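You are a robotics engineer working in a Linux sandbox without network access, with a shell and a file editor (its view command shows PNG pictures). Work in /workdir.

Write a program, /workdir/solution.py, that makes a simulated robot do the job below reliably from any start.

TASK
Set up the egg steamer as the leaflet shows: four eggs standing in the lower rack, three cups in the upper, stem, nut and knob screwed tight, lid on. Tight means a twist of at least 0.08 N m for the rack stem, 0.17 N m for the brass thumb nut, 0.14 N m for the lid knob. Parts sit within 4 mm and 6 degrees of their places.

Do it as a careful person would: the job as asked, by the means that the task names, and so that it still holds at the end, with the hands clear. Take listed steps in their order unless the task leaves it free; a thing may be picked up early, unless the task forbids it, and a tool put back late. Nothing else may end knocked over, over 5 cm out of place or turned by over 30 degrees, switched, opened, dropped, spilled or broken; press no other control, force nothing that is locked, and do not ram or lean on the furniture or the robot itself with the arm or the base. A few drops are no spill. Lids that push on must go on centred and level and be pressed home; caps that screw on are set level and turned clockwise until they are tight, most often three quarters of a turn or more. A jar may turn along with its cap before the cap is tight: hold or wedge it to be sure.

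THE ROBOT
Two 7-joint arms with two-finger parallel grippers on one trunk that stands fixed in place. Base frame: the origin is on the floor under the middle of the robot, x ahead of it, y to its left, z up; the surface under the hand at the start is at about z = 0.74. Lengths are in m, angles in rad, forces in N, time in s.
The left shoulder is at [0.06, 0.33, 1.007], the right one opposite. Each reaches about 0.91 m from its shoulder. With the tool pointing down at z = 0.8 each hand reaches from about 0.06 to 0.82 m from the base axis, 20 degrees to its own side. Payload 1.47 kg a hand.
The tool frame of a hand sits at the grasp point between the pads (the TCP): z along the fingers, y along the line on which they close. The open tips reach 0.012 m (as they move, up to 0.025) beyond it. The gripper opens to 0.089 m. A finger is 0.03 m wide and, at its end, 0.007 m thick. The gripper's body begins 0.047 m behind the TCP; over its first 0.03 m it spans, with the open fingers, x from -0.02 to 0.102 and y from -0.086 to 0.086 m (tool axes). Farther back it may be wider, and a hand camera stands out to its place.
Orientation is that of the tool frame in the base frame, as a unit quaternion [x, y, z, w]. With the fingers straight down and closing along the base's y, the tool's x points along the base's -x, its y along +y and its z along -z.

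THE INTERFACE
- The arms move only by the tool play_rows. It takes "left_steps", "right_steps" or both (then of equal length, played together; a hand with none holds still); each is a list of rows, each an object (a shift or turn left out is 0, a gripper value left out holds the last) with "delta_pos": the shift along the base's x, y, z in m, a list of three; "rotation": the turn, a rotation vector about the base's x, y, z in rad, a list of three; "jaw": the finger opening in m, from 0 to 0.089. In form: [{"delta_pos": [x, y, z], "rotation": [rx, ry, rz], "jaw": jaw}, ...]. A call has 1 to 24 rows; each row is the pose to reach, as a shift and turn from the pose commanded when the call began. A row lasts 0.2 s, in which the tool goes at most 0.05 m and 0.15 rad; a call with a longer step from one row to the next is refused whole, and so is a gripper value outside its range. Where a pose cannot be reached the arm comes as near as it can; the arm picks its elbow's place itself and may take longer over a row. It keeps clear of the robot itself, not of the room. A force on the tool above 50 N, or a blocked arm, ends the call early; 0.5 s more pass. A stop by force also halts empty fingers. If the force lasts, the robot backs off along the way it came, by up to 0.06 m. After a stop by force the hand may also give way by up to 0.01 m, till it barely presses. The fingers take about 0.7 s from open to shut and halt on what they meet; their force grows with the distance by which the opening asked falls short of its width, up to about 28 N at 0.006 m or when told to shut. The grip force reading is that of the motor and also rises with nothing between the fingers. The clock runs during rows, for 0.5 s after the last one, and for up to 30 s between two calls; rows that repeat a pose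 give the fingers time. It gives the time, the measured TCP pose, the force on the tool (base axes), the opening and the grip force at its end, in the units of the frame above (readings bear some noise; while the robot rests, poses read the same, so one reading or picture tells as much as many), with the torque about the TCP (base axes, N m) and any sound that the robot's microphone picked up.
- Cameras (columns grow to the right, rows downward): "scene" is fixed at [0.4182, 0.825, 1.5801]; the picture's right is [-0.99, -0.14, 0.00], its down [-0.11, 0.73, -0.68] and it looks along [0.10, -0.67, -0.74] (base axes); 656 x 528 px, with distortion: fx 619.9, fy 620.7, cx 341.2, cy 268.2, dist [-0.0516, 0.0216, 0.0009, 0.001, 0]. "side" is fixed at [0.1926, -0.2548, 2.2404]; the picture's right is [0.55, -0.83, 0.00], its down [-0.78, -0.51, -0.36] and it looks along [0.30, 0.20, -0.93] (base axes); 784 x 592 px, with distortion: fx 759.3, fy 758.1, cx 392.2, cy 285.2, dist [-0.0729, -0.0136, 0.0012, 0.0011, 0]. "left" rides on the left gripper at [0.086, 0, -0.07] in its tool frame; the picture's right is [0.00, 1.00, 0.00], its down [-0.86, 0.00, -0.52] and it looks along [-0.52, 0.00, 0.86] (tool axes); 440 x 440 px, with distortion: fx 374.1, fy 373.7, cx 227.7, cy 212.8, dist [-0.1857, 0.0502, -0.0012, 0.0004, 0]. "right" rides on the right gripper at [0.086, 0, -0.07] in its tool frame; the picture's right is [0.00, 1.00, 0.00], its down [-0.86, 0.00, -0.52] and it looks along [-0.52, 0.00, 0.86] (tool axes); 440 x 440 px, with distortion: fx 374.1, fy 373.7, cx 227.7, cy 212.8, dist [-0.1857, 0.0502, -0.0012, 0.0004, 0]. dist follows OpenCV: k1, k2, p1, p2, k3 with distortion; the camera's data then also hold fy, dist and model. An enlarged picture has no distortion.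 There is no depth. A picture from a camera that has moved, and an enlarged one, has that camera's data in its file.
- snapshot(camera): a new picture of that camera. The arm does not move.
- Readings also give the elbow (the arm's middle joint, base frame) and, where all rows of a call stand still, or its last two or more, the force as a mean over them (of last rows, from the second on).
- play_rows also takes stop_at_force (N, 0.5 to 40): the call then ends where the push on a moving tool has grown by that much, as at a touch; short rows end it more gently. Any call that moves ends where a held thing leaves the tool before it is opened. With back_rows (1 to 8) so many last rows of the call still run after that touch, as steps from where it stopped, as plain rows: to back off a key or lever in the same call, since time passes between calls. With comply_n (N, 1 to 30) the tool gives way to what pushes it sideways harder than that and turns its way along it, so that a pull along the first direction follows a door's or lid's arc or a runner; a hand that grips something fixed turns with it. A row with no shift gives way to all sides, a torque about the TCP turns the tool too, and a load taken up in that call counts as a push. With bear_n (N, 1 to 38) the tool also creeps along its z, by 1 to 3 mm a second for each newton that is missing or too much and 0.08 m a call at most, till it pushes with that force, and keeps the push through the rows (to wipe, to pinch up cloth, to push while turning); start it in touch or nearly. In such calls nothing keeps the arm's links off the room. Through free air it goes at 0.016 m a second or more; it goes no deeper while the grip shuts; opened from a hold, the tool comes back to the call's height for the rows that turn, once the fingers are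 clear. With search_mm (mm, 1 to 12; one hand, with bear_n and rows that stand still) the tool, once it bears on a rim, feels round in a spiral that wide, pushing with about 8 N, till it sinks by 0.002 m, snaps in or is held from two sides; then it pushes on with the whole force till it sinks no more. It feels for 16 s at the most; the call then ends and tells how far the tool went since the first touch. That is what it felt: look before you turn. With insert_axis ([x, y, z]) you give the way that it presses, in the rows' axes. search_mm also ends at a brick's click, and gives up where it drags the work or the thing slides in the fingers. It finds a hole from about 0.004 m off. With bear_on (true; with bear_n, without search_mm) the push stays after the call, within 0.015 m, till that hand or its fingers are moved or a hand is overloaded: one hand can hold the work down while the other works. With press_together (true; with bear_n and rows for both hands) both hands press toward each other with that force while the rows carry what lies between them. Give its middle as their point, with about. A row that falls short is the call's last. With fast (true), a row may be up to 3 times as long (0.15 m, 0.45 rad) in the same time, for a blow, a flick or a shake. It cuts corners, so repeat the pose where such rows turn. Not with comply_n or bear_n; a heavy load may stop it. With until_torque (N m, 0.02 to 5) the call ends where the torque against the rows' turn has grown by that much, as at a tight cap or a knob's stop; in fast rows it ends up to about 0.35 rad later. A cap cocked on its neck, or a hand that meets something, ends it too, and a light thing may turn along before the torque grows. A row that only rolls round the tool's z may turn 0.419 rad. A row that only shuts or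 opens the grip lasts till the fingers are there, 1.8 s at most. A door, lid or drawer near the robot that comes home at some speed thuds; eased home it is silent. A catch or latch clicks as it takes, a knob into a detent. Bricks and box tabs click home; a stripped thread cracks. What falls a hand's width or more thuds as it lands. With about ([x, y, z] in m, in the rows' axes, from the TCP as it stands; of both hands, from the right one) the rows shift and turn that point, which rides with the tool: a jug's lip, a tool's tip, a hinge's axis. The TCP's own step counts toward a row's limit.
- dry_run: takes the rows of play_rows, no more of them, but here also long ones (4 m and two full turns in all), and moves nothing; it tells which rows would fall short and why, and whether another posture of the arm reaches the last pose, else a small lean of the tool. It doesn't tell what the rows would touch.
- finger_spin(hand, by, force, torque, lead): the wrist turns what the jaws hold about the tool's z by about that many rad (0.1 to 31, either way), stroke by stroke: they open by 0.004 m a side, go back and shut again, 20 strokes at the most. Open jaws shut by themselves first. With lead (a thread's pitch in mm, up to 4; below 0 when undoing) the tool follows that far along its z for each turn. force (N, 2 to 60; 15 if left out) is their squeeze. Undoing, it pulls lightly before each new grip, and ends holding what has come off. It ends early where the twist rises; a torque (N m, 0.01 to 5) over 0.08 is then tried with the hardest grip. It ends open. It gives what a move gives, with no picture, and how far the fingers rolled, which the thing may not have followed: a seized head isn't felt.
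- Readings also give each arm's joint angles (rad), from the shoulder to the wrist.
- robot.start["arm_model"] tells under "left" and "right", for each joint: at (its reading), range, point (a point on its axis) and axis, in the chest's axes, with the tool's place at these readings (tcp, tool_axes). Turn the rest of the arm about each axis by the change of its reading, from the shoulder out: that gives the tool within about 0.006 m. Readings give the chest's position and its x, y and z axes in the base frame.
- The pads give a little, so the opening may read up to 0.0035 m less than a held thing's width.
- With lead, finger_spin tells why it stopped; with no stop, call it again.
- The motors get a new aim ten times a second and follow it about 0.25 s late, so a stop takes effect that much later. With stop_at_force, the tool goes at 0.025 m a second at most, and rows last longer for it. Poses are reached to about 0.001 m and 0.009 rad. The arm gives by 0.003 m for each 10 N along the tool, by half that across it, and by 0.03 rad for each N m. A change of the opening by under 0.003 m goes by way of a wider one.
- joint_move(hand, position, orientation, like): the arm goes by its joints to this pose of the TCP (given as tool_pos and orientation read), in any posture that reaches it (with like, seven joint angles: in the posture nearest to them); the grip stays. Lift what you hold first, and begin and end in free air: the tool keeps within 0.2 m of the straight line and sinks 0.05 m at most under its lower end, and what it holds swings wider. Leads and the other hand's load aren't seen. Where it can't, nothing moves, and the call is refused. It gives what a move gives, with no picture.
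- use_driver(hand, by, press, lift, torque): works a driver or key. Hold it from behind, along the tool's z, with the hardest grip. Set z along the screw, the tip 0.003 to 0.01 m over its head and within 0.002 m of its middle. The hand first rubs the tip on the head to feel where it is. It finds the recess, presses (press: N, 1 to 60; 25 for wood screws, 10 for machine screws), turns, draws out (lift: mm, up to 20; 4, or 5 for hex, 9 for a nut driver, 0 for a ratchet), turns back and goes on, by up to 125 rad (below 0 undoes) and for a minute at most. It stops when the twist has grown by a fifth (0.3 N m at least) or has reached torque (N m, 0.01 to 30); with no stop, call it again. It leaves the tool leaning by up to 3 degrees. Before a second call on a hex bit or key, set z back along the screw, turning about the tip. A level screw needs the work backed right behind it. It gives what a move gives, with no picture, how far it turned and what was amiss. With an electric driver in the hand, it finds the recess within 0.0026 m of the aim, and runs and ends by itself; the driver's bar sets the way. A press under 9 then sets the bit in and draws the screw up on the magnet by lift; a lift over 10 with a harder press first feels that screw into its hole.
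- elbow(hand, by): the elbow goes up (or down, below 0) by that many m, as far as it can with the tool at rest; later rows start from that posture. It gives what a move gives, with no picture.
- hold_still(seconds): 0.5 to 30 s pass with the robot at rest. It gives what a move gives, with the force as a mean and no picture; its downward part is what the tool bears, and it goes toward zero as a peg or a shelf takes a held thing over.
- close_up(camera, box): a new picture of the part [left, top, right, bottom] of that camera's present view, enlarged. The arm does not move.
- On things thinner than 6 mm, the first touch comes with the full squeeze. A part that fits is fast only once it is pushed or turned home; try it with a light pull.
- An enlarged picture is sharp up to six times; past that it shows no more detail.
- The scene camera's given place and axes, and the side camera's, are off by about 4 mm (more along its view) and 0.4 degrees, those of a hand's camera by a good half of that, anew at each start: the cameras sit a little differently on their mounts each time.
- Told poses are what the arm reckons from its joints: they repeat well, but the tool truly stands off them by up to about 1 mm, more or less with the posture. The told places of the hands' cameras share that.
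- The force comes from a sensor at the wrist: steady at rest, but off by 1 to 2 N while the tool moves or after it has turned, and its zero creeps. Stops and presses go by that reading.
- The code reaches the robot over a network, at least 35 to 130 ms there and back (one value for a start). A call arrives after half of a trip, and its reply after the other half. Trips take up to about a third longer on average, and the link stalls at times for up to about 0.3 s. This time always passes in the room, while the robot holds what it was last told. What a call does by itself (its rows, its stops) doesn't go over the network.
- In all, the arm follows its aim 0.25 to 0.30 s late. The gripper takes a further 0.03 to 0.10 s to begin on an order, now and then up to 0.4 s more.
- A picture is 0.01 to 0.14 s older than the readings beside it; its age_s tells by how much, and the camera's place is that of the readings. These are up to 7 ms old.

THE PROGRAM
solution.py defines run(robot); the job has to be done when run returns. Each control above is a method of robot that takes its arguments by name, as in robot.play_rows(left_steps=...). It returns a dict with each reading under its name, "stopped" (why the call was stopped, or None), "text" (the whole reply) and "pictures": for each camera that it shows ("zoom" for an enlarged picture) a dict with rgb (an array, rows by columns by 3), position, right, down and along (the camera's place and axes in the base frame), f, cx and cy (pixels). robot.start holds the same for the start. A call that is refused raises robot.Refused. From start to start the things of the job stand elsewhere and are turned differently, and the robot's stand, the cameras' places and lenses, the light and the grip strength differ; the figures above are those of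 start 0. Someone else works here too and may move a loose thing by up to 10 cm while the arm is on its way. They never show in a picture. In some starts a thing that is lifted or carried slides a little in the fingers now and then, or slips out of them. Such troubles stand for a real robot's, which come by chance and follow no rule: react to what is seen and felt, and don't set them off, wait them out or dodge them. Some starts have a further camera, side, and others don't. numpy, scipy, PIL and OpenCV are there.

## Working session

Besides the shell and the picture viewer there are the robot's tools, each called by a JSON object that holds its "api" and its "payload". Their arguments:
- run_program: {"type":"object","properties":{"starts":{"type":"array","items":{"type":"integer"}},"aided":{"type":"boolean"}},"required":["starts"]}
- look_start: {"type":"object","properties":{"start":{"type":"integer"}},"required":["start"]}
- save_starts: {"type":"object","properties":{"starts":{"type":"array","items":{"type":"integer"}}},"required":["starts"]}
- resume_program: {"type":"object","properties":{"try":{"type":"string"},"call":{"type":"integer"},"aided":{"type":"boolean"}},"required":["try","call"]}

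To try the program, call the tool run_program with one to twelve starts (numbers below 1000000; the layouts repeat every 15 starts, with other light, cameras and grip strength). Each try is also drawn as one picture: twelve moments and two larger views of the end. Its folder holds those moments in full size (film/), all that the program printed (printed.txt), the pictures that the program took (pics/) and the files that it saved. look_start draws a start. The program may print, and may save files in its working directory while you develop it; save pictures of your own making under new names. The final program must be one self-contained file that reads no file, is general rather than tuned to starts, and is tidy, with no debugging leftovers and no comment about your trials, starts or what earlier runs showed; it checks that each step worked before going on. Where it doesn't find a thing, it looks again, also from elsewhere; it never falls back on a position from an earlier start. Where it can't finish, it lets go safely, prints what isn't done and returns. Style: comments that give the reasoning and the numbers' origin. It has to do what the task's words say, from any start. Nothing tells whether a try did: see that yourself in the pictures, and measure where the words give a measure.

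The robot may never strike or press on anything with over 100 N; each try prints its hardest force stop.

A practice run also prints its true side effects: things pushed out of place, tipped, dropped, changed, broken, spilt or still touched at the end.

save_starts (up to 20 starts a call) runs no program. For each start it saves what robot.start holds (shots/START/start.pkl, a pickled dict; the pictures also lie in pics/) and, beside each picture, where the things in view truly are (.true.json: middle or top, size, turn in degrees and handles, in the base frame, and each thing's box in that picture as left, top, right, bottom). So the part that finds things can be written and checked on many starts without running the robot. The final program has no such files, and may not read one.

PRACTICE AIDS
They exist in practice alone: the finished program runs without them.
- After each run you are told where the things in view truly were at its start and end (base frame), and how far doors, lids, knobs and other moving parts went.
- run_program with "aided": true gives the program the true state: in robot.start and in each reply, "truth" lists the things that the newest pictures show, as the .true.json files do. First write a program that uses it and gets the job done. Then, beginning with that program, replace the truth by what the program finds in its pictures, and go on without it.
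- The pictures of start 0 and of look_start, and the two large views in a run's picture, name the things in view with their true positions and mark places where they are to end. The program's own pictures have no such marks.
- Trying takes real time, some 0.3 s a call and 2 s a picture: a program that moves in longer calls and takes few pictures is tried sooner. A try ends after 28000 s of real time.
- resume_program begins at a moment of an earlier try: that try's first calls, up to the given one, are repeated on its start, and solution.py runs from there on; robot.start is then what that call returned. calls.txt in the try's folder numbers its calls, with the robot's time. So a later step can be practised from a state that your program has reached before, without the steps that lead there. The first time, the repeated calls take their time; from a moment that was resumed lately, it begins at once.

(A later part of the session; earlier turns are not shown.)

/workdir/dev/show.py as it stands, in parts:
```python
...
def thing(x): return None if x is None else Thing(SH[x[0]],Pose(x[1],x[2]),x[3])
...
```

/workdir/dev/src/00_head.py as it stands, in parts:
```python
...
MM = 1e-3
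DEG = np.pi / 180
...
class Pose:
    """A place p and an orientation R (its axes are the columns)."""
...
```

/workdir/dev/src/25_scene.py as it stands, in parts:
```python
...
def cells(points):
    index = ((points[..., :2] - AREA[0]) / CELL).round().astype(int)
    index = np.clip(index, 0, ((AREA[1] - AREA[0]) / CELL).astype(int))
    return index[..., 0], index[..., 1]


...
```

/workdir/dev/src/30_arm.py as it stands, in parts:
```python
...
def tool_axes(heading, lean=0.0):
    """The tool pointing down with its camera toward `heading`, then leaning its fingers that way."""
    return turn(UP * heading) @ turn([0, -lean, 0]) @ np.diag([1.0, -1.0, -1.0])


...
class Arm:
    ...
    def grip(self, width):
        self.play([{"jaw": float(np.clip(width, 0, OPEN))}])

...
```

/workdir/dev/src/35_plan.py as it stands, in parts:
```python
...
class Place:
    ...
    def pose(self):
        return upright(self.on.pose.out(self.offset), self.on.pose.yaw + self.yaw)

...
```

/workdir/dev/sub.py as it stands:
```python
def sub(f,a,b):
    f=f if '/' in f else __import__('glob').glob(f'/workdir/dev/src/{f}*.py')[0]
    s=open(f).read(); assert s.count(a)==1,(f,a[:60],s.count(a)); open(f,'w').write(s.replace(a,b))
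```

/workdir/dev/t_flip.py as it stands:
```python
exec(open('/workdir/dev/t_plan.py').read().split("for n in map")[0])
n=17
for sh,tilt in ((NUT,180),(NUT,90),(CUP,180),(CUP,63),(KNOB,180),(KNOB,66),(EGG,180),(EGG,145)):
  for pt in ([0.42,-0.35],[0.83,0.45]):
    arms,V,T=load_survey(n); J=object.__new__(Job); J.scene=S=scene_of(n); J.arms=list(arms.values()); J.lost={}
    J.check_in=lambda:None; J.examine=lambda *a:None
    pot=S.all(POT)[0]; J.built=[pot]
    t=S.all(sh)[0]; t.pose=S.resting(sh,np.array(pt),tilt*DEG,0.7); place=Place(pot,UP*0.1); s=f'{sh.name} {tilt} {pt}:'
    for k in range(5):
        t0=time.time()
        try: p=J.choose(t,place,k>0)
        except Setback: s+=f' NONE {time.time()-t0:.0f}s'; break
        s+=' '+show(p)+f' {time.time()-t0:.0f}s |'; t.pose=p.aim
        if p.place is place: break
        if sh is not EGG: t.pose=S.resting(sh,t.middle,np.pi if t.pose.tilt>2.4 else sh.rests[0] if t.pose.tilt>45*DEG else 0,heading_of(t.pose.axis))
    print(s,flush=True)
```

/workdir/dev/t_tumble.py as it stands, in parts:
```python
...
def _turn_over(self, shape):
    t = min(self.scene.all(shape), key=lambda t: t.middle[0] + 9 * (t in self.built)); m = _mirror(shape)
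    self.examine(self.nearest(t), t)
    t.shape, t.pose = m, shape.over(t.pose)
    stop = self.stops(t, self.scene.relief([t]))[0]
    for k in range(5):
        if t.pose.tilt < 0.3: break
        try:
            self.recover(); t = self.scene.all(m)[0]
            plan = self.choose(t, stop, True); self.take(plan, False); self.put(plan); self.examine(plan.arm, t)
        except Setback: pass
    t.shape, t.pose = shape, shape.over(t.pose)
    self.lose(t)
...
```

{"api": "run_program", "payload": {"starts": [15,16,17,18,19,20,21,23], "aided": true}}

```text
start 15: the program ran to its end; ended at 196 s after 85 calls; force stops 0; side effects: none; picture: runs/030_start15/film.png
truly, at the start (base frame, m): steamer pot middle [0.65, 0.03, 0.766], turned -90.0 degrees; egg rack middle [0.576, 0.378, 0.769], turned -90.0 degrees; steamer ring middle [0.718, -0.187, 0.783], turned -90.0 degrees; cup rack middle [0.724, 0.242, 0.752], turned -90.0 degrees; glass steamer lid middle [0.583, -0.312, 0.765], turned -90.0 degrees; brown hen egg middle [0.434, 0.058, 0.768], turned 13.0 degrees; brown hen egg middle [0.428, 0.235, 0.768], turned 85.0 degrees; brown hen egg middle [0.451, 0.159, 0.768], turned 83.0 degrees; brown hen egg middle [0.596, 0.186, 0.775], turned -90.0 degrees; poaching cup middle [0.741, 0.395, 0.756], turned -119.0 degrees; poaching cup middle [0.878, 0.323, 0.752], turned 100.0 degrees; poaching cup middle [0.424, -0.097, 0.752], turned -93.0 degrees; rack stem middle [0.775, -0.355, 0.782], turned -90.0 degrees; brass thumb nut middle [0.538, -0.193, 0.75], turned 5.0 degrees; lid knob middle [0.888, -0.384, 0.753], turned 107.0 degrees; grey lid tray middle [0.65, -0.25, 0.747], turned -90.0 degrees
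truly, at the end (base frame, m): steamer pot middle [0.65, 0.03, 0.766], turned -90.0 degrees; egg rack middle [0.576, 0.378, 0.769], turned -90.0 degrees; steamer ring middle [0.718, -0.187, 0.783], turned -90.0 degrees; cup rack middle [0.724, 0.242, 0.752], turned -90.0 degrees; glass steamer lid middle [0.583, -0.312, 0.765], turned -90.0 degrees; brown hen egg middle [0.434, 0.058, 0.768], turned 13.0 degrees; brown hen egg middle [0.428, 0.235, 0.768], turned 85.0 degrees; brown hen egg middle [0.451, 0.159, 0.768], turned 83.0 degrees; brown hen egg middle [0.596, 0.186, 0.775], turned -90.0 degrees; poaching cup middle [0.741, 0.395, 0.756], turned -119.0 degrees; poaching cup middle [0.878, 0.323, 0.752], turned 100.0 degrees; poaching cup middle [0.424, -0.097, 0.752], turned -93.0 degrees; rack stem middle [0.775, -0.355, 0.782], turned -90.0 degrees; brass thumb nut middle [0.691, 0.03, 0.751], turned 168.0 degrees; lid knob middle [0.888, -0.384, 0.753], turned 107.0 degrees; striped cloth middle [0.702, -0.545, 0.763], its own corners [[0.692, -0.491, 0.749], [0.614, -0.526, 0.741], [0.707, -0.596, 0.741], [0.812, -0.494, 0.741]], 22% lying open
^^^^^^^^^
  File "solution.py", line 1984, in g
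    pre = before(self, *a, **k) if before else None
          ~~~~~~^^^^^^^^^^^^^^^
TypeError: <lambda>() takes 2 positional arguments but 3 were given

start 16: the program ran to its end; ended at 408 s after 82 calls; force stops 0; side effects: none; picture: runs/030_start16/film.png
truly, at the start (base frame, m): steamer pot middle [0.65, -0.07, 0.766], turned -90.0 degrees; egg rack middle [0.576, 0.278, 0.769], turned -90.0 degrees; steamer ring middle [0.718, -0.287, 0.783], turned -90.0 degrees; cup rack middle [0.724, 0.142, 0.752], turned -90.0 degrees; glass steamer lid middle [0.583, -0.412, 0.765], turned -90.0 degrees; brown hen egg middle [0.413, 0.183, 0.768], turned -170.0 degrees; brown hen egg middle [0.43, 0.05, 0.768], turned -58.0 degrees; brown hen egg middle [0.596, 0.154, 0.775], turned -90.0 degrees; brown hen egg middle [0.596, 0.086, 0.775], turned -90.0 degrees; poaching cup middle [0.706, 0.33, 0.756], turned -90.0 degrees; poaching cup middle [0.775, 0.274, 0.756], turned -90.0 degrees; poaching cup middle [0.428, -0.239, 0.752], turned -67.0 degrees; rack stem middle [0.775, -0.455, 0.782], turned -90.0 degrees; brass thumb nut middle [0.851, -0.345, 0.746], turned 82.0 degrees; lid knob middle [0.918, -0.451, 0.753], turned 28.0 degrees; grey egg tray middle [0.65, 0.21, 0.748], turned -90.0 degrees
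truly, at the end (base frame, m): steamer pot middle [0.65, -0.07, 0.766], turned -90.0 degrees; egg rack middle [0.576, 0.278, 0.769], turned -90.0 degrees; steamer ring middle [0.718, -0.287, 0.783], turned -90.0 degrees; cup rack middle [0.724, 0.142, 0.752], turned -90.0 degrees; glass steamer lid middle [0.583, -0.412, 0.765], turned -90.0 degrees; brown hen egg middle [0.413, 0.183, 0.768], turned -170.0 degrees; brown hen egg middle [0.43, 0.05, 0.768], turned -58.0 degrees; brown hen egg middle [0.596, 0.154, 0.775], turned -90.0 degrees; brown hen egg middle [0.596, 0.086, 0.775], turned -90.0 degrees; poaching cup middle [0.706, 0.33, 0.756], turned -90.0 degrees; poaching cup middle [0.775, 0.274, 0.756], turned -90.0 degrees; poaching cup middle [0.428, -0.239, 0.752], turned -67.0 degrees; rack stem middle [0.775, -0.455, 0.782], turned -90.0 degrees; brass thumb nut middle [0.851, -0.345, 0.746], turned 82.0 degrees; lid knob middle [0.918, -0.451, 0.753], turned 28.0 degrees; grey lid tray middle [0.65, -0.35, 0.747], turned -90.0 degrees
Trying again: no hold for the nut
Trying again: no hold for the nut
Trying again: no hold for the nut
Trying again: no hold for the nut
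Trying again: no hold for the nut
Trying again: no hold for the nut
Trying again: no hold for the nut
Trying again: no hold for the nut
Trying again: no hold for the nut
Trying again: no hold for the nut
Trying again: no hold for the nut
Trying again: no hold for the nut
^^^^^^^^^
  File "solution.py", line 1984, in g
    pre = before(self, *a, **k) if before else None
          ~~~~~~^^^^^^^^^^^^^^^
TypeError: <lambda>() takes 2 positional arguments but 3 were given

start 17: the program ran to its end; ended at 57 s after 28 calls; force stops 0; side effects: none; picture: runs/030_start17/film.png
truly, at the start (base frame, m): steamer pot middle [0.629, -0.028, 0.766], turned -90.0 degrees; egg rack middle [0.576, 0.328, 0.769], turned -90.0 degrees; steamer ring middle [0.718, -0.237, 0.783], turned -90.0 degrees; cup rack middle [0.724, 0.192, 0.752], turned -90.0 degrees; glass steamer lid middle [0.583, -0.362, 0.765], turned -90.0 degrees; brown hen egg middle [0.528, 0.204, 0.775], turned -90.0 degrees; brown hen egg middle [0.46, 0.095, 0.768], turned 99.0 degrees; brown hen egg middle [0.596, 0.204, 0.775], turned -90.0 degrees; brown hen egg middle [0.442, 0.187, 0.768], turned 146.0 degrees; poaching cup middle [0.715, 0.394, 0.756], turned 57.0 degrees; poaching cup middle [0.929, 0.264, 0.752], turned -110.0 degrees; poaching cup middle [0.44, 0.024, 0.752], turned -176.0 degrees; rack stem middle [0.775, -0.405, 0.782], turned -90.0 degrees; brass thumb nut middle [0.77, -0.502, 0.746], turned -151.0 degrees; lid knob middle [0.701, -0.5, 0.753], turned -161.0 degrees; grey lid tray middle [0.65, -0.3, 0.747], turned -90.0 degrees
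truly, at the end (base frame, m): steamer pot middle [0.629, -0.028, 0.766], turned -90.0 degrees; egg rack middle [0.576, 0.328, 0.769], turned -90.0 degrees; steamer ring middle [0.718, -0.237, 0.783], turned -90.0 degrees; cup rack middle [0.724, 0.192, 0.752], turned -90.0 degrees; glass steamer lid middle [0.583, -0.362, 0.765], turned -90.0 degrees; brown hen egg middle [0.528, 0.204, 0.775], turned -90.0 degrees; brown hen egg middle [0.46, 0.095, 0.768], turned 99.0 degrees; brown hen egg middle [0.596, 0.204, 0.775], turned -90.0 degrees; brown hen egg middle [0.442, 0.187, 0.768], turned 146.0 degrees; poaching cup middle [0.715, 0.394, 0.756], turned 57.0 degrees; poaching cup middle [0.929, 0.264, 0.752], turned -110.0 degrees; poaching cup middle [0.44, 0.024, 0.752], turned -176.0 degrees; rack stem middle [0.775, -0.405, 0.782], turned -90.0 degrees; brass thumb nut middle [0.77, -0.502, 0.746], turned -151.0 degrees; lid knob middle [0.701, -0.5, 0.753], turned -161.0 degrees; grey lid tray middle [0.65, -0.3, 0.747], turned -90.0 degrees
^^^^^^^^^
  File "solution.py", line 1984, in g
    pre = before(self, *a, **k) if before else None
          ~~~~~~^^^^^^^^^^^^^^^
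TypeError: <lambda>() takes 2 positional arguments but 3 were given

start 18: the program ran to its end; ended at 54 s after 29 calls; force stops 0; side effects: none; picture: runs/030_start18/film.png
truly, at the start (base frame, m): steamer pot middle [0.617, -0.032, 0.766], turned -89.0 degrees; egg rack middle [0.509, 0.4, 0.768], turned -9.0 degrees; steamer ring middle [0.718, -0.237, 0.783], turned -90.0 degrees; cup rack middle [0.724, 0.192, 0.752], turned -90.0 degrees; glass steamer lid middle [0.583, -0.362, 0.765], turned -90.0 degrees; brown hen egg middle [0.401, -0.011, 0.768], turned -110.0 degrees; brown hen egg middle [0.448, 0.214, 0.768], turned 106.0 degrees; brown hen egg middle [0.659, 0.351, 0.772], turned -97.0 degrees; brown hen egg middle [0.596, 0.136, 0.775], turned -90.0 degrees; poaching cup middle [0.905, 0.283, 0.752], turned -140.0 degrees; poaching cup middle [0.755, 0.379, 0.756], turned 141.0 degrees; poaching cup middle [0.509, -0.173, 0.756], turned -96.0 degrees; rack stem middle [0.775, -0.405, 0.782], turned -90.0 degrees; brass thumb nut middle [0.886, -0.28, 0.746], turned 16.0 degrees; lid knob middle [0.67, -0.507, 0.753], turned -150.0 degrees; grey egg tray middle [0.65, 0.26, 0.748], turned -90.0 degrees
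truly, at the end (base frame, m): steamer pot middle [0.617, -0.032, 0.766], turned -89.0 degrees; egg rack middle [0.509, 0.4, 0.768], turned -9.0 degrees; steamer ring middle [0.718, -0.237, 0.783], turned -90.0 degrees; cup rack middle [0.724, 0.192, 0.752], turned -90.0 degrees; glass steamer lid middle [0.583, -0.362, 0.765], turned -90.0 degrees; brown hen egg middle [0.401, -0.011, 0.768], turned -110.0 degrees; brown hen egg middle [0.448, 0.214, 0.768], turned 106.0 degrees; brown hen egg middle [0.659, 0.351, 0.772], turned -97.0 degrees; brown hen egg middle [0.596, 0.136, 0.775], turned -90.0 degrees; poaching cup middle [0.905, 0.283, 0.752], turned -140.0 degrees; poaching cup middle [0.755, 0.379, 0.756], turned 141.0 degrees; poaching cup middle [0.509, -0.173, 0.756], turned -96.0 degrees; rack stem middle [0.775, -0.405, 0.782], turned -90.0 degrees; brass thumb nut middle [0.886, -0.28, 0.746], turned 16.0 degrees; lid knob middle [0.67, -0.507, 0.753], turned -150.0 degrees; grey lid tray middle [0.65, -0.3, 0.747], turned -90.0 degrees
^^^^^^^^^
  File "solution.py", line 1984, in g
    pre = before(self, *a, **k) if before else None
          ~~~~~~^^^^^^^^^^^^^^^
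TypeError: <lambda>() takes 2 positional arguments but 3 were given

start 19: the program ran to its end; ended at 55 s after 28 calls; force stops 0; side effects: none; picture: runs/030_start19/film.png
truly, at the start (base frame, m): steamer pot middle [0.65, -0.02, 0.766], turned -90.0 degrees; egg rack middle [0.576, 0.328, 0.769], turned -90.0 degrees; steamer ring middle [0.718, -0.237, 0.783], turned -90.0 degrees; cup rack middle [0.724, 0.192, 0.752], turned -90.0 degrees; glass steamer lid middle [0.583, -0.362, 0.765], turned -90.0 degrees; brown hen egg middle [0.443, 0.077, 0.768], turned -7.0 degrees; brown hen egg middle [0.501, 0.175, 0.77], turned 56.0 degrees; brown hen egg middle [0.413, 0.011, 0.768], turned 9.0 degrees; brown hen egg middle [0.596, 0.136, 0.775], turned -90.0 degrees; poaching cup middle [0.706, 0.38, 0.756], turned -90.0 degrees; poaching cup middle [0.783, 0.373, 0.756], turned -92.0 degrees; poaching cup middle [0.436, -0.091, 0.752], turned 149.0 degrees; rack stem middle [0.775, -0.405, 0.782], turned -90.0 degrees; brass thumb nut middle [0.862, -0.46, 0.746], turned 133.0 degrees; lid knob middle [0.79, -0.497, 0.753], turned -98.0 degrees; grey egg tray middle [0.65, 0.26, 0.748], turned -90.0 degrees
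truly, at the end (base frame, m): steamer pot middle [0.65, -0.02, 0.766], turned -90.0 degrees; egg rack middle [0.576, 0.328, 0.769], turned -90.0 degrees; steamer ring middle [0.718, -0.237, 0.783], turned -90.0 degrees; cup rack middle [0.724, 0.192, 0.752], turned -90.0 degrees; glass steamer lid middle [0.583, -0.362, 0.765], turned -90.0 degrees; brown hen egg middle [0.443, 0.077, 0.768], turned -7.0 degrees; brown hen egg middle [0.501, 0.175, 0.77], turned 56.0 degrees; brown hen egg middle [0.413, 0.011, 0.768], turned 9.0 degrees; brown hen egg middle [0.596, 0.136, 0.775], turned -90.0 degrees; poaching cup middle [0.706, 0.38, 0.756], turned -90.0 degrees; poaching cup middle [0.783, 0.373, 0.756], turned -92.0 degrees; poaching cup middle [0.436, -0.091, 0.752], turned 149.0 degrees; rack stem middle [0.775, -0.405, 0.782], turned -90.0 degrees; brass thumb nut middle [0.862, -0.46, 0.746], turned 133.0 degrees; lid knob middle [0.79, -0.497, 0.753], turned -98.0 degrees; striped cloth middle [0.702, -0.595, 0.763], its own corners [[0.692, -0.541, 0.749], [0.614, -0.576, 0.741], [0.707, -0.646, 0.741], [0.812, -0.544, 0.741]], 22% lying open
^^^^^^^^^
  File "solution.py", line 1984, in g
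    pre = before(self, *a, **k) if before else None
          ~~~~~~^^^^^^^^^^^^^^^
TypeError: <lambda>() takes 2 positional arguments but 3 were given

start 20: the program ran to its end; ended at 57 s after 29 calls; force stops 0; side effects: none; picture: runs/030_start20/film.png
truly, at the start (base frame, m): steamer pot middle [0.657, -0.06, 0.766], turned -89.0 degrees; egg rack middle [0.576, 0.278, 0.769], turned -90.0 degrees; steamer ring middle [0.718, -0.287, 0.783], turned -90.0 degrees; cup rack middle [0.724, 0.142, 0.752], turned -90.0 degrees; glass steamer lid middle [0.583, -0.412, 0.765], turned -90.0 degrees; brown hen egg middle [0.389, 0.109, 0.768], turned 44.0 degrees; brown hen egg middle [0.528, 0.086, 0.775], turned -90.0 degrees; brown hen egg middle [0.414, -0.075, 0.768], turned -159.0 degrees; brown hen egg middle [0.46, 0.049, 0.768], turned 6.0 degrees; poaching cup middle [0.706, 0.33, 0.756], turned -90.0 degrees; poaching cup middle [0.789, 0.345, 0.756], turned 131.0 degrees; poaching cup middle [0.564, -0.278, 0.756], turned -85.0 degrees; rack stem middle [0.775, -0.455, 0.782], turned -90.0 degrees; brass thumb nut middle [0.914, -0.363, 0.746], turned 174.0 degrees; lid knob middle [0.458, -0.259, 0.753], turned 19.0 degrees; grey lid tray middle [0.65, -0.35, 0.747], turned -90.0 degrees
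truly, at the end (base frame, m): steamer pot middle [0.657, -0.06, 0.766], turned -89.0 degrees; egg rack middle [0.576, 0.278, 0.769], turned -90.0 degrees; steamer ring middle [0.718, -0.287, 0.783], turned -90.0 degrees; cup rack middle [0.724, 0.142, 0.752], turned -90.0 degrees; glass steamer lid middle [0.583, -0.412, 0.765], turned -90.0 degrees; brown hen egg middle [0.389, 0.109, 0.768], turned 44.0 degrees; brown hen egg middle [0.528, 0.086, 0.775], turned -90.0 degrees; brown hen egg middle [0.414, -0.075, 0.768], turned -159.0 degrees; brown hen egg middle [0.46, 0.049, 0.768], turned 6.0 degrees; poaching cup middle [0.706, 0.33, 0.756], turned -90.0 degrees; poaching cup middle [0.789, 0.345, 0.756], turned 131.0 degrees; poaching cup middle [0.564, -0.278, 0.756], turned -85.0 degrees; rack stem middle [0.775, -0.455, 0.782], turned -90.0 degrees; brass thumb nut middle [0.914, -0.363, 0.746], turned 174.0 degrees; lid knob middle [0.458, -0.259, 0.753], turned 19.0 degrees; grey lid tray middle [0.65, -0.35, 0.747], turned -90.0 degrees
^^^^^^^^^
  File "solution.py", line 1984, in g
    pre = before(self, *a, **k) if before else None
          ~~~~~~^^^^^^^^^^^^^^^
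TypeError: <lambda>() takes 2 positional arguments but 3 were given

start 21: the program ran to its end; ended at 53 s after 28 calls; force stops 0; side effects: none; picture: runs/030_start21/film.png
truly, at the start (base frame, m): steamer pot middle [0.632, -0.069, 0.766], turned -90.0 degrees; egg rack middle [0.519, 0.292, 0.769], turned 94.0 degrees; steamer ring middle [0.711, -0.275, 0.783], turned -91.0 degrees; cup rack middle [0.724, 0.146, 0.752], turned -90.0 degrees; glass steamer lid middle [0.574, -0.398, 0.765], turned -91.0 degrees; brown hen egg middle [0.528, 0.158, 0.775], turned -90.0 degrees; brown hen egg middle [0.412, -0.073, 0.768], turned -26.0 degrees; brown hen egg middle [0.413, 0.136, 0.768], turned -8.0 degrees; brown hen egg middle [0.708, 0.291, 0.772], turned -80.0 degrees; poaching cup middle [0.782, 0.349, 0.756], turned 77.0 degrees; poaching cup middle [0.78, 0.271, 0.756], turned 82.0 degrees; poaching cup middle [0.52, -0.258, 0.756], turned 41.0 degrees; rack stem middle [0.765, -0.444, 0.782], turned -91.0 degrees; brass thumb nut middle [0.844, -0.583, 0.746], turned 68.0 degrees; lid knob middle [0.702, -0.465, 0.757], turned -91.0 degrees; grey lid tray middle [0.642, -0.337, 0.747], turned -91.0 degrees
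truly, at the end (base frame, m): steamer pot middle [0.632, -0.069, 0.766], turned -90.0 degrees; egg rack middle [0.519, 0.292, 0.769], turned 94.0 degrees; steamer ring middle [0.711, -0.275, 0.783], turned -91.0 degrees; cup rack middle [0.724, 0.146, 0.752], turned -90.0 degrees; glass steamer lid middle [0.574, -0.398, 0.765], turned -91.0 degrees; brown hen egg middle [0.528, 0.158, 0.775], turned -90.0 degrees; brown hen egg middle [0.412, -0.073, 0.768], turned -26.0 degrees; brown hen egg middle [0.413, 0.136, 0.768], turned -8.0 degrees; brown hen egg middle [0.708, 0.291, 0.772], turned -80.0 degrees; poaching cup middle [0.782, 0.349, 0.756], turned 77.0 degrees; poaching cup middle [0.78, 0.271, 0.756], turned 82.0 degrees; poaching cup middle [0.52, -0.258, 0.756], turned 41.0 degrees; rack stem middle [0.765, -0.444, 0.782], turned -91.0 degrees; brass thumb nut middle [0.844, -0.583, 0.746], turned 68.0 degrees; lid knob middle [0.702, -0.465, 0.757], turned -91.0 degrees; grey lid tray middle [0.642, -0.337, 0.747], turned -91.0 degrees
^^^^^^^^^
  File "solution.py", line 1984, in g
    pre = before(self, *a, **k) if before else None
          ~~~~~~^^^^^^^^^^^^^^^
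TypeError: <lambda>() takes 2 positional arguments but 3 were given

start 23: the program ran to its end; ended at 535 s after 212 calls; force stops 0; side effects: none; picture: runs/030_start23/film.png
truly, at the start (base frame, m): steamer pot middle [0.65, 0.03, 0.766], turned -90.0 degrees; egg rack middle [0.572, 0.433, 0.769], turned -178.0 degrees; steamer ring middle [0.718, -0.187, 0.783], turned -90.0 degrees; cup rack middle [0.724, 0.242, 0.752], turned -90.0 degrees; glass steamer lid middle [0.583, -0.312, 0.765], turned -90.0 degrees; brown hen egg middle [0.395, 0.182, 0.768], turned 76.0 degrees; brown hen egg middle [0.42, 0.253, 0.768], turned 13.0 degrees; brown hen egg middle [0.596, 0.254, 0.775], turned -90.0 degrees; brown hen egg middle [0.46, -0.021, 0.768], turned 89.0 degrees; poaching cup middle [0.926, 0.348, 0.752], turned -61.0 degrees; poaching cup middle [0.735, 0.396, 0.756], turned -34.0 degrees; poaching cup middle [0.405, -0.171, 0.752], turned 93.0 degrees; rack stem middle [0.775, -0.355, 0.782], turned -90.0 degrees; brass thumb nut middle [0.889, -0.313, 0.746], turned 136.0 degrees; lid knob middle [0.718, -0.439, 0.753], turned 81.0 degrees; grey lid tray middle [0.65, -0.25, 0.747], turned -90.0 degrees
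truly, at the end (base frame, m): steamer pot middle [0.65, 0.03, 0.766], turned -90.0 degrees; egg rack middle [0.572, 0.433, 0.769], turned -178.0 degrees; steamer ring middle [0.718, -0.187, 0.783], turned -90.0 degrees; cup rack middle [0.724, 0.242, 0.752], turned -90.0 degrees; glass steamer lid middle [0.583, -0.312, 0.765], turned -90.0 degrees; brown hen egg middle [0.395, 0.182, 0.768], turned 76.0 degrees; brown hen egg middle [0.42, 0.253, 0.768], turned 13.0 degrees; brown hen egg middle [0.596, 0.254, 0.775], turned -90.0 degrees; brown hen egg middle [0.46, -0.021, 0.768], turned 89.0 degrees; poaching cup middle [0.926, 0.348, 0.752], turned -61.0 degrees; poaching cup middle [0.735, 0.396, 0.756], turned -34.0 degrees; poaching cup middle [0.405, -0.171, 0.752], turned 93.0 degrees; rack stem middle [0.775, -0.355, 0.782], turned -90.0 degrees; brass thumb nut middle [0.471, 0.07, 0.746], turned 166.0 degrees; lid knob middle [0.718, -0.439, 0.753], turned 81.0 degrees; grey lid tray middle [0.65, -0.25, 0.747], turned -90.0 degrees
^^^^^^^^^
  File "solution.py", line 1984, in g
    pre = before(self, *a, **k) if before else None
          ~~~~~~^^^^^^^^^^^^^^^
TypeError: <lambda>() takes 2 positional arguments but 3 were given
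```

```bash
cd /workdir; sed -i 's/self.take(plan, False)/self.take(plan, wary=False)/g' dev/t_tumble.py; for s in 15 23; do echo "== $s"; awk '/TEST/{p=1} /Traceback/{p=0} p' runs/030_start$s/dev.log | grep -v -E "settle|recheck|  on " | cut -c1-150 | head -64; done
```

```text
== 15
[26 48s] TEST flag nut
[26 48s] STEP 2 bring nut
[33 68s]   examine [13, 14] nut s0.62 at [ 538.6 -193.6  752.5] tilt 179.0/0 ERR [ 0.6 -0.6  2.5]
[33 68s]   plan l c33.4 h17 l68 > h-45 l15 off-13 d5.0 gaps6,10 to [470. -20. 740.]
[36 82s]   last look [15] s0.46 seen 1.00 [-0.8  0.1]
[39 87s]   took w25.2 f28 off[-0.   0.3 69.8]
[41 91s]   hold [16] moved [-0.5 -0.2 -0.5] turned [ 0.  -0.9  0.1] at [470.3 -19.8 791.8] tilt 96.4/84 ERR [ 1.3 -0.8  1.8]
[43 95s]   lower -> 1.7 xy [-0.4 -0.6] F [ 0.  -1.7 -0.7]
[51 122s]   examine [17, 18] nut s0.53 at [466.8 -21.7 752.8] tilt 92.0/90 ERR [-0.2  0.3  0.8]
[51 122s]   plan r c13.6 h135 l17 > h130 l52 off-5 d5.0 gaps10,6 to [470. -20. 740.]
[53 132s]   last look [19] s0.58 seen 1.00 [0.2 0.1]
[56 137s]   took w26.0 f28 off[-0.1  0.2 71.3]
[59 141s]   hold [20] moved [ 0.5 -0.3  0.5] turned [ 0.  -0.2  0.1] at [469.8 -19.9 799.5] tilt 22.9/159 ERR [-1.2  0.1 -0.5]
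[61 146s]   lower -> -0.3 xy [-0.1  0.1] F [0.6 1.7 1. ]
[65 153s]   examine [21] nut s0.66 at [471.  -21.3 746.5] tilt 0.0/180 ERR [-1.  -0.3  0.5]
[65 153s]   plan l c1.4 h-45 l0 > h0 l0 off0 d6.5 gaps10,10 to [689.6  30.  745. ]
[69 167s]   last look [22] s0.50 seen 1.00 [ 0.7 -0.1]
[72 172s]   took w25.6 f28 off[-0.5  0.3 70.3]
[74 174s]   hold [23] moved [ 0.  -0.1  0. ] turned [ 0.1 -0.5 -0. ] at [691.1  29.6 794.4] tilt 0.7/179 ERR [-0.9 -0.4  0.4]
[76 179s]   lower -> 0.4 xy [ 0.7 -0.1] F [ 0.1 -0.5  0.4]
[82 188s]   examine [24, 25] nut s0.50 at [691.   29.3 751.5] tilt 0.1/180 ERR [-0.  -0.7  0.5]
[82 188s]   sits 0.39 off [ 1.4 -0.7 -0. ] yaw -0.0 at [691.   29.3 751.5] tilt 0.1/180 ERR [-0.  -0.7  0.5]
[82 188s] RESULT flag nut at [691.   29.3 751.5] tilt 0.1/180 ERR [-0.  -0.7  0.5]
[82 188s] TEST drop knob
[85 196s]   examine [26] knob s0.57 at [ 887.  -381.4  753. ] tilt 0.0/0 ERR [-1.   2.6  0. ]
== 23
[26 47s] TEST flag nut
[26 47s] STEP 2 bring nut
[30 63s]   examine [13, 14] nut s0.55 at [ 888.  -312.6  746.7] tilt 174.3/0 ERR [-1.   0.4  0.7]
[30 63s]   plan r c69.7 h-13 l32 > h-2 l32 off-13 d2.0 gaps10,10 to [470.  70. 740.]
[32 72s]   last look [15] s0.65 seen 1.00 [0.1 0.1]
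[36 78s]   took w25.9 f28 off[-0.8  0.5 71. ]
[38 82s]   hold [16] moved [0.9 0.1 0.9] turned [-0.  1. -0.] at [470.8  70.7 784.7] tilt 174.8/1 ERR [-0.2  0.7 -0.3]
[40 87s]   lower -> -1.0 xy [0.7 0.1] F [0.3 0.6 0.5]
[48 116s]   examine [17, 18] nut s0.63 at [470.9  69.7 746.7] tilt 178.1/0 ERR [-0.1 -0.3  0.7]
[48 116s]   plan l c61.4 h-17 l2 > h-27 l2 off0 d2.0 gaps10,10 to [470.  70. 740.]
[50 126s]   last look [19] s0.61 seen 1.00 [-0.2  0.3]
[53 132s]   took w24.8 f28 off[ 0.7  0.1 70. ]
[55 133s]   hold [20] moved [-0.2  0.6 -0.2] turned [-0.  -1.2 -0. ] at [470.1  70.3 785.4] tilt 177.4/3 ERR [0.1 0.3 0.4]
[57 137s]   lower -> 0.5 xy [-0.2 -0.2] F [ 0.1 -0.1  1.2]
[63 153s]   examine [21, 22] nut s0.64 at [470.   69.9 747.2] tilt 178.2/0 ERR [-0.  -0.1  1.2]
[63 153s]   plan l c61.3 h-44 l2 > h-35 l2 off5 d3.5 gaps10,10 to [470.  70. 740.]
[65 166s]   last look [23] s0.60 seen 1.00 [ 0.  -0.3]
[68 170s]   took w25.9 f28 off[ 0.1 -0.1 69.9]
[70 171s]   hold [24] moved [0.1 0.1 0.1] turned [-0.1 -1.3  0. ] at [470.4  70.2 784.3] tilt 176.7/4 ERR [0.4 0.2 0.3]
[72 175s]   lower -> 0.6 xy [-0.3 -0. ] F [-0.2 -0.3 -0.2]
[78 192s]   examine [25, 26] nut s0.67 at [469.8  70.  747.1] tilt 178.3/0 ERR [-0.2 -0.   1.1]
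[78 192s]   plan l c61.3 h-53 l2 > h-33 l2 off5 d3.5 gaps10,10 to [470.  70. 740.]
[80 203s]   last look [27] s0.57 seen 1.00 [ 0.1 -0.1]
[83 208s]   took w24.8 f28 off[ 0.1 -0.9 70.1]
[85 210s]   hold [28] moved [-0.1  0.2 -0.1] turned [-0.  -1.3  0. ] at [470.1  70.1 784.6] tilt 177.8/3 ERR [0.1 0.1 0.6]
[87 214s]   lower -> 0.6 xy [0.2 0.3] F [0.4 0.  0.4]
[93 230s]   examine [29, 30] nut s0.68 at [469.9  70.3 747. ] tilt 178.2/0 ERR [-0.1  0.3  1. ]
[93 230s]   plan l c61.4 h-43 l2 > h-39 l2 off-5 d3.5 gaps10,10 to [470.  70. 740.]
[95 244s]   last look [31] s0.63 seen 1.00 [0.2 0.3]
[98 249s]   took w25.6 f28 off[ 0.5 -0.5 70.3]
[100 250s]   hold [32] moved [-0.   0.7 -0. ] turned [-0.1 -1.  -0. ] at [470.5  70.8 784.4] tilt 179.3/0 ERR [ 0.5 -0.2  0.4]
[102 255s]   lower -> 0.3 xy [0.1 0. ] F [0.1 0.1 0.3]
[108 272s]   examine [33, 34] nut s0.68 at [469.9  70.  746.8] tilt 178.0/0 ERR [-0.1  0.   0.8]
[108 272s]   plan l c61.4 h-36 l2 > h-27 l2 off-0 d2.0 gaps10,10 to [470.  70. 740.]
[110 284s]   last look [35] s0.64 seen 1.00 [-0.   0.1]
[113 289s]   took w25.2 f28 off[ 0.   0.2 70.1]
[115 291s]   hold [36] moved [ 0.1 -0.   0.1] turned [-0.1 -1.3  0. ] at [470.5  69.2 784.8] tilt 176.8/4 ERR [-0.5  0.2 -0.2]
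[117 295s]   lower -> -0.2 xy [0.6 0.3] F [ 0.9 -0.2  1.3]
[123 312s]   examine [37, 38] nut s0.67 at [470.8  70.1 746.7] tilt 178.3/0 ERR [-0.2  0.1  0.7]
[123 312s]   plan l c61.5 h-35 l2 > h-33 l2 off-0 d2.0 gaps10,10 to [470.  70. 740.]
[125 323s]   last look [39] s0.64 seen 1.00 [ 0.2 -0. ]
[128 328s]   took w25.9 f28 off[ 0.8 -0.3 70.2]
[130 329s]   hold [40] moved [0.  0.3 0. ] turned [-0.1 -1.2 -0. ] at [469.4  70.  784.9] tilt 177.3/3 ERR [-0.6 -0.  -0.1]
[132 334s]   lower -> 0.2 xy [ 0.2 -0.5] F [ 0.2 -0.2  0.6]
[138 349s]   examine [41, 42] nut s0.67 at [470.1  69.3 746.8] tilt 178.4/0 ERR [0.1 0.3 0.8]
[138 349s]   plan l c61.5 h-25 l2 > h-40 l2 off-5 d3.5 gaps10,10 to [470.  70. 740.]
[140 361s]   last look [43] s0.62 seen 1.00 [0.  0.2]
[143 367s]   took w24.8 f28 off[ 0.2 -0.1 70.4]
[145 368s]   hold [44] moved [ 0.  -0.3  0. ] turned [-0.1 -1.  -0. ] at [469.5  70.  784.4] tilt 179.4/1 ERR [-0.5 -0.   0.4]
[147 372s]   lower -> 0.2 xy [-0.   0.1] F [-0.7  0.1  0.8]
[153 388s]   examine [45, 46] nut s0.64 at [470.5  70.  747.2] tilt 178.3/0 ERR [0.5 0.  1.2]
[153 388s]   plan l c61.3 h-40 l2 > h-25 l2 off5 d3.5 gaps10,10 to [470.  70. 740.]
[155 400s]   last look [47] s0.65 seen 1.00 [ 0.2 -0. ]
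[158 404s]   took w24.8 f28 off[-0.6 -0.2 69.3]
[160 405s]   hold [48] moved [0.1 0.2 0.1] turned [-0.  -1.1  0. ] at [470.7  70.8 785.1] tilt 177.2/3 ERR [ 0.7 -0.2  0.1]
[162 410s]   lower -> 0.7 xy [ 1.1 -0.2] F [0.1 0.5 0.4]
[168 426s]   examine [49, 50] nut s0.67 at [470.7  69.9 746.6] tilt 178.0/0 ERR [-0.3 -0.1  0.6]
[168 426s]   plan l c61.4 h-35 l2 > h-28 l2 off-0 d2.0 gaps10,10 to [470.  70. 740.]
[170 437s]   last look [51] s0.64 seen 1.00 [-0.   0.3]
[173 442s]   took w25.6 f28 off[ 0.8  0.  70.5]
[175 443s]   hold [52] moved [-0.3  1.  -0.3] turned [-0.  -1.3 -0. ] at [470.8  69.9 784.2] tilt 177.2/4 ERR [-0.2 -0.1  0.2]
[177 447s]   lower -> 0.5 xy [0.5 0.3] F [0.  0.1 0.6]
[183 463s]   examine [53, 54] nut s0.66 at [470.4  70.2 746.9] tilt 178.4/0 ERR [0.4 0.2 0.9]
[183 463s]   plan l c61.5 h-28 l2 > h-26 l2 off-5 d3.5 gaps10,10 to [470.  70. 740.]
```

```bash
cd /workdir; cat > /tmp/ed2.py <<'E'
import sys; sys.path.insert(0,'/workdir/dev')
from sub import sub
sub('12','''one of `depths` behind the fingertips; the deeper the better. The hand stays above `floor`, to clear the part's own
    plate. gentle: it is not to be squeezed hard."""

    def __init__(self, width, height, depths, wall=0, floor=-np.inf, gentle=False):
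        self.width, self.height, self.depths, self.wall = width * MM, height * MM, np.array(depths) * MM, wall * MM
        self.floor, self.gentle = floor * MM, gentle
''','''one of `depths` behind the fingertips; the deeper the better. A hand that comes from the foot's side takes the point
    at `low` instead. The hand stays above `floor`, to clear the part's own plate. gentle: it is not to be squeezed hard."""

    def __init__(self, width, height, depths, low=None, wall=0, floor=-np.inf, gentle=False):
        self.width, self.height, self.depths, self.wall = width * MM, height * MM, np.array(depths) * MM, wall * MM
        self.low, self.floor, self.gentle = (low or height) * MM, floor * MM, gentle
''')
sub('12','(6.5, 5, 3.5, 2))','(6.5, 5, 3.5, 2), low=2.5)')
sub('12','(10, 4, 3, 2, 1))','(10, 4, 3, 2, 1), low=17.5)')
sub('12','(11, 8, 6, 4))','(11, 8, 6, 4), low=17.5)')
sub('35','''        axes = tool_axes(0, lean)
        tool = Pose([0, wall, grip.height] - axes''','''        axes, height = tool_axes(0, lean), grip.height if abs(lean) < 100 * DEG else grip.low
        tool = Pose([0, wall, height] - axes''')
sub('35','''    lying = [tilt, 90 * DEG, 97.5 * DEG] if tilt > 135 * DEG''','''    lying = [tilt, *np.radians([90, 97.5, 105])] if tilt > 135 * DEG''')
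sub('35','[0, 100, 180], [0, 20, 60]','[0, 105, 180], [0, 21, 60]')
sub('40','''        merit = np.minimum(clear[cells(spots)], 0.05) - 0.05''','''        wanted = 0.15 if thing.pose.tilt > 135 * DEG else 0.05  # a hand that turns a part over lies nearly flat
        merit = np.minimum(clear[cells(spots)], wanted) - 0.05''')
sub('40','''        spots = spots[clear[cells(spots)] > 0.015]
''','''        spots = spots[clear[cells(spots)] > 0.015]
        if thing.pose.tilt > 135 * DEG:  # if it can't be turned over where it is, it may be elsewhere
            spots = spots[np.linalg.norm(spots - thing.middle, axis=1) > 0.08]
''')
E
python3 /tmp/ed2.py; sed -i 's/^n=17/n=int(sys.argv[1])/; s/for sh,tilt in .*/for sh,tilt in ((NUT,178),(CUP,180),(KNOB,180)):/' dev/t_flip.py; (python3 dev/t_flip.py 23 > /tmp/p1.txt & python3 dev/t_flip.py 16 > /tmp/p2.txt; wait); cat /tmp/p1.txt /tmp/p2.txt
```

```text
nut 178 [0.42, -0.35]: r c60.5 h40 l6>h-15 l6 o1 d0.6 t178 8s | r c32.5 h-14 l30>h-61 l45 o3 d-3.2 t105 8s | r c13.4 h-61 l22>h-15 l53 o-5 d3.5 t15 7s | l c0.1 h-30 l0>h-30 l0 d6.5 0s |
nut 178 [0.83, 0.45]: l c33.5 h40 l55>h15 l22 o-18 d-1.7 g6,10 t105 8s | l c19.3 h15 l0>h-30 l0 d6.5 t90 9s | r c15.5 h-30 l30>h90 l30 d5.0 t30 9s | l c0.1 h-30 l0>h-30 l0 d6.5 0s |
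cup 180 [0.42, -0.35]: r c33.4 h-99 l30>h-11 l45 o-7 d-2.5 g10,6 t105 13s | r c14.4 h149 l34>h60 l37 d4.0 3s |
cup 180 [0.83, 0.45]: l c34.0 h36 l53>h19 l22 o-16 d1.6 g3,10 t105 12s | l c13.5 h179 l34>h-60 l37 d4.0 3s |
knob 180 [0.42, -0.35]: r c62.9 h-9 l0>h-11 l0 d4.0 t180 13s | r c63.3 h-12 l0>h55 l0 d4.0 t180 18s | r c32.3 h133 l45>h-9 l30 o-10 d2.6 t105 13s | r c14.1 h162 l24>h-30 l45 d6.0 9s | l c0.1 h-30 l0>h-32 l0 d11.0 0s |
knob 180 [0.83, 0.45]: l c34.7 h36 l53>h19 l22 o-15 d4.8 g3,10 t105 9s | l c14.1 h-170 l24>h-120 l45 o5 d6.0 9s | l c0.1 h-30 l0>h-24 l0 d11.0 0s |
nut 178 [0.42, -0.35]: r c59.6 h40 l2>h45 l2 d0.5 t178 8s | l c29.7 h46 l60>h14 l15 o-14 d3.5 t105 9s | l c19.2 h14 l0>h-45 l0 d6.5 t90 6s | r c13.5 h-45 l30>h30 l30 d5.0 g10,6 t30 7s | r c0.0 h30 l0>h30 l0 d6.5 0s |
nut 178 [0.83, 0.45]: l c65.8 h-5 l24>h-105 l20 o-7 d-0.5 g6,10 t178 13s | l c29.7 h46 l60>h14 l15 o-14 d3.5 t105 12s | l c19.2 h14 l0>h-45 l0 d6.5 t90 8s | r c13.5 h-45 l30>h30 l30 d5.0 g10,6 t30 10s | r c0.0 h30 l0>h30 l0 d6.5 0s |
cup 180 [0.42, -0.35]: r c33.3 h-99 l30>h34 l45 o-7 d-2.5 g10,6 t105 15s | l c6.6 h-146 l26>h-75 l38 d10.0 6s |
cup 180 [0.83, 0.45]: l c42.5 h-24 l30>h-11 l45 o-11 d-2.5 g3,3 t105 12s | r c6.1 h169 l25>h60 l38 d10.0 4s |
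knob 180 [0.42, -0.35]: r c61.5 h-9 l0>h34 l0 d4.0 t180 15s | l c30.8 h48 l60>h9 l22 o-11 d3.0 t98 12s | l c13.2 h-171 l13>h45 l52 o-5 d11.0 13s | r c0.0 h30 l0>h18 l0 d11.0 0s |
knob 180 [0.83, 0.45]: l c68.8 h-9 l23>h4 l22 o-10 d2.2 t180 10s | l c30.8 h47 l60>h12 l22 o-11 d3.0 t97 19s | l c13.4 h-168 l13>h45 l52 o-5 d11.0 11s | r c0.0 h30 l0>h20 l0 d11.0 0s |
```

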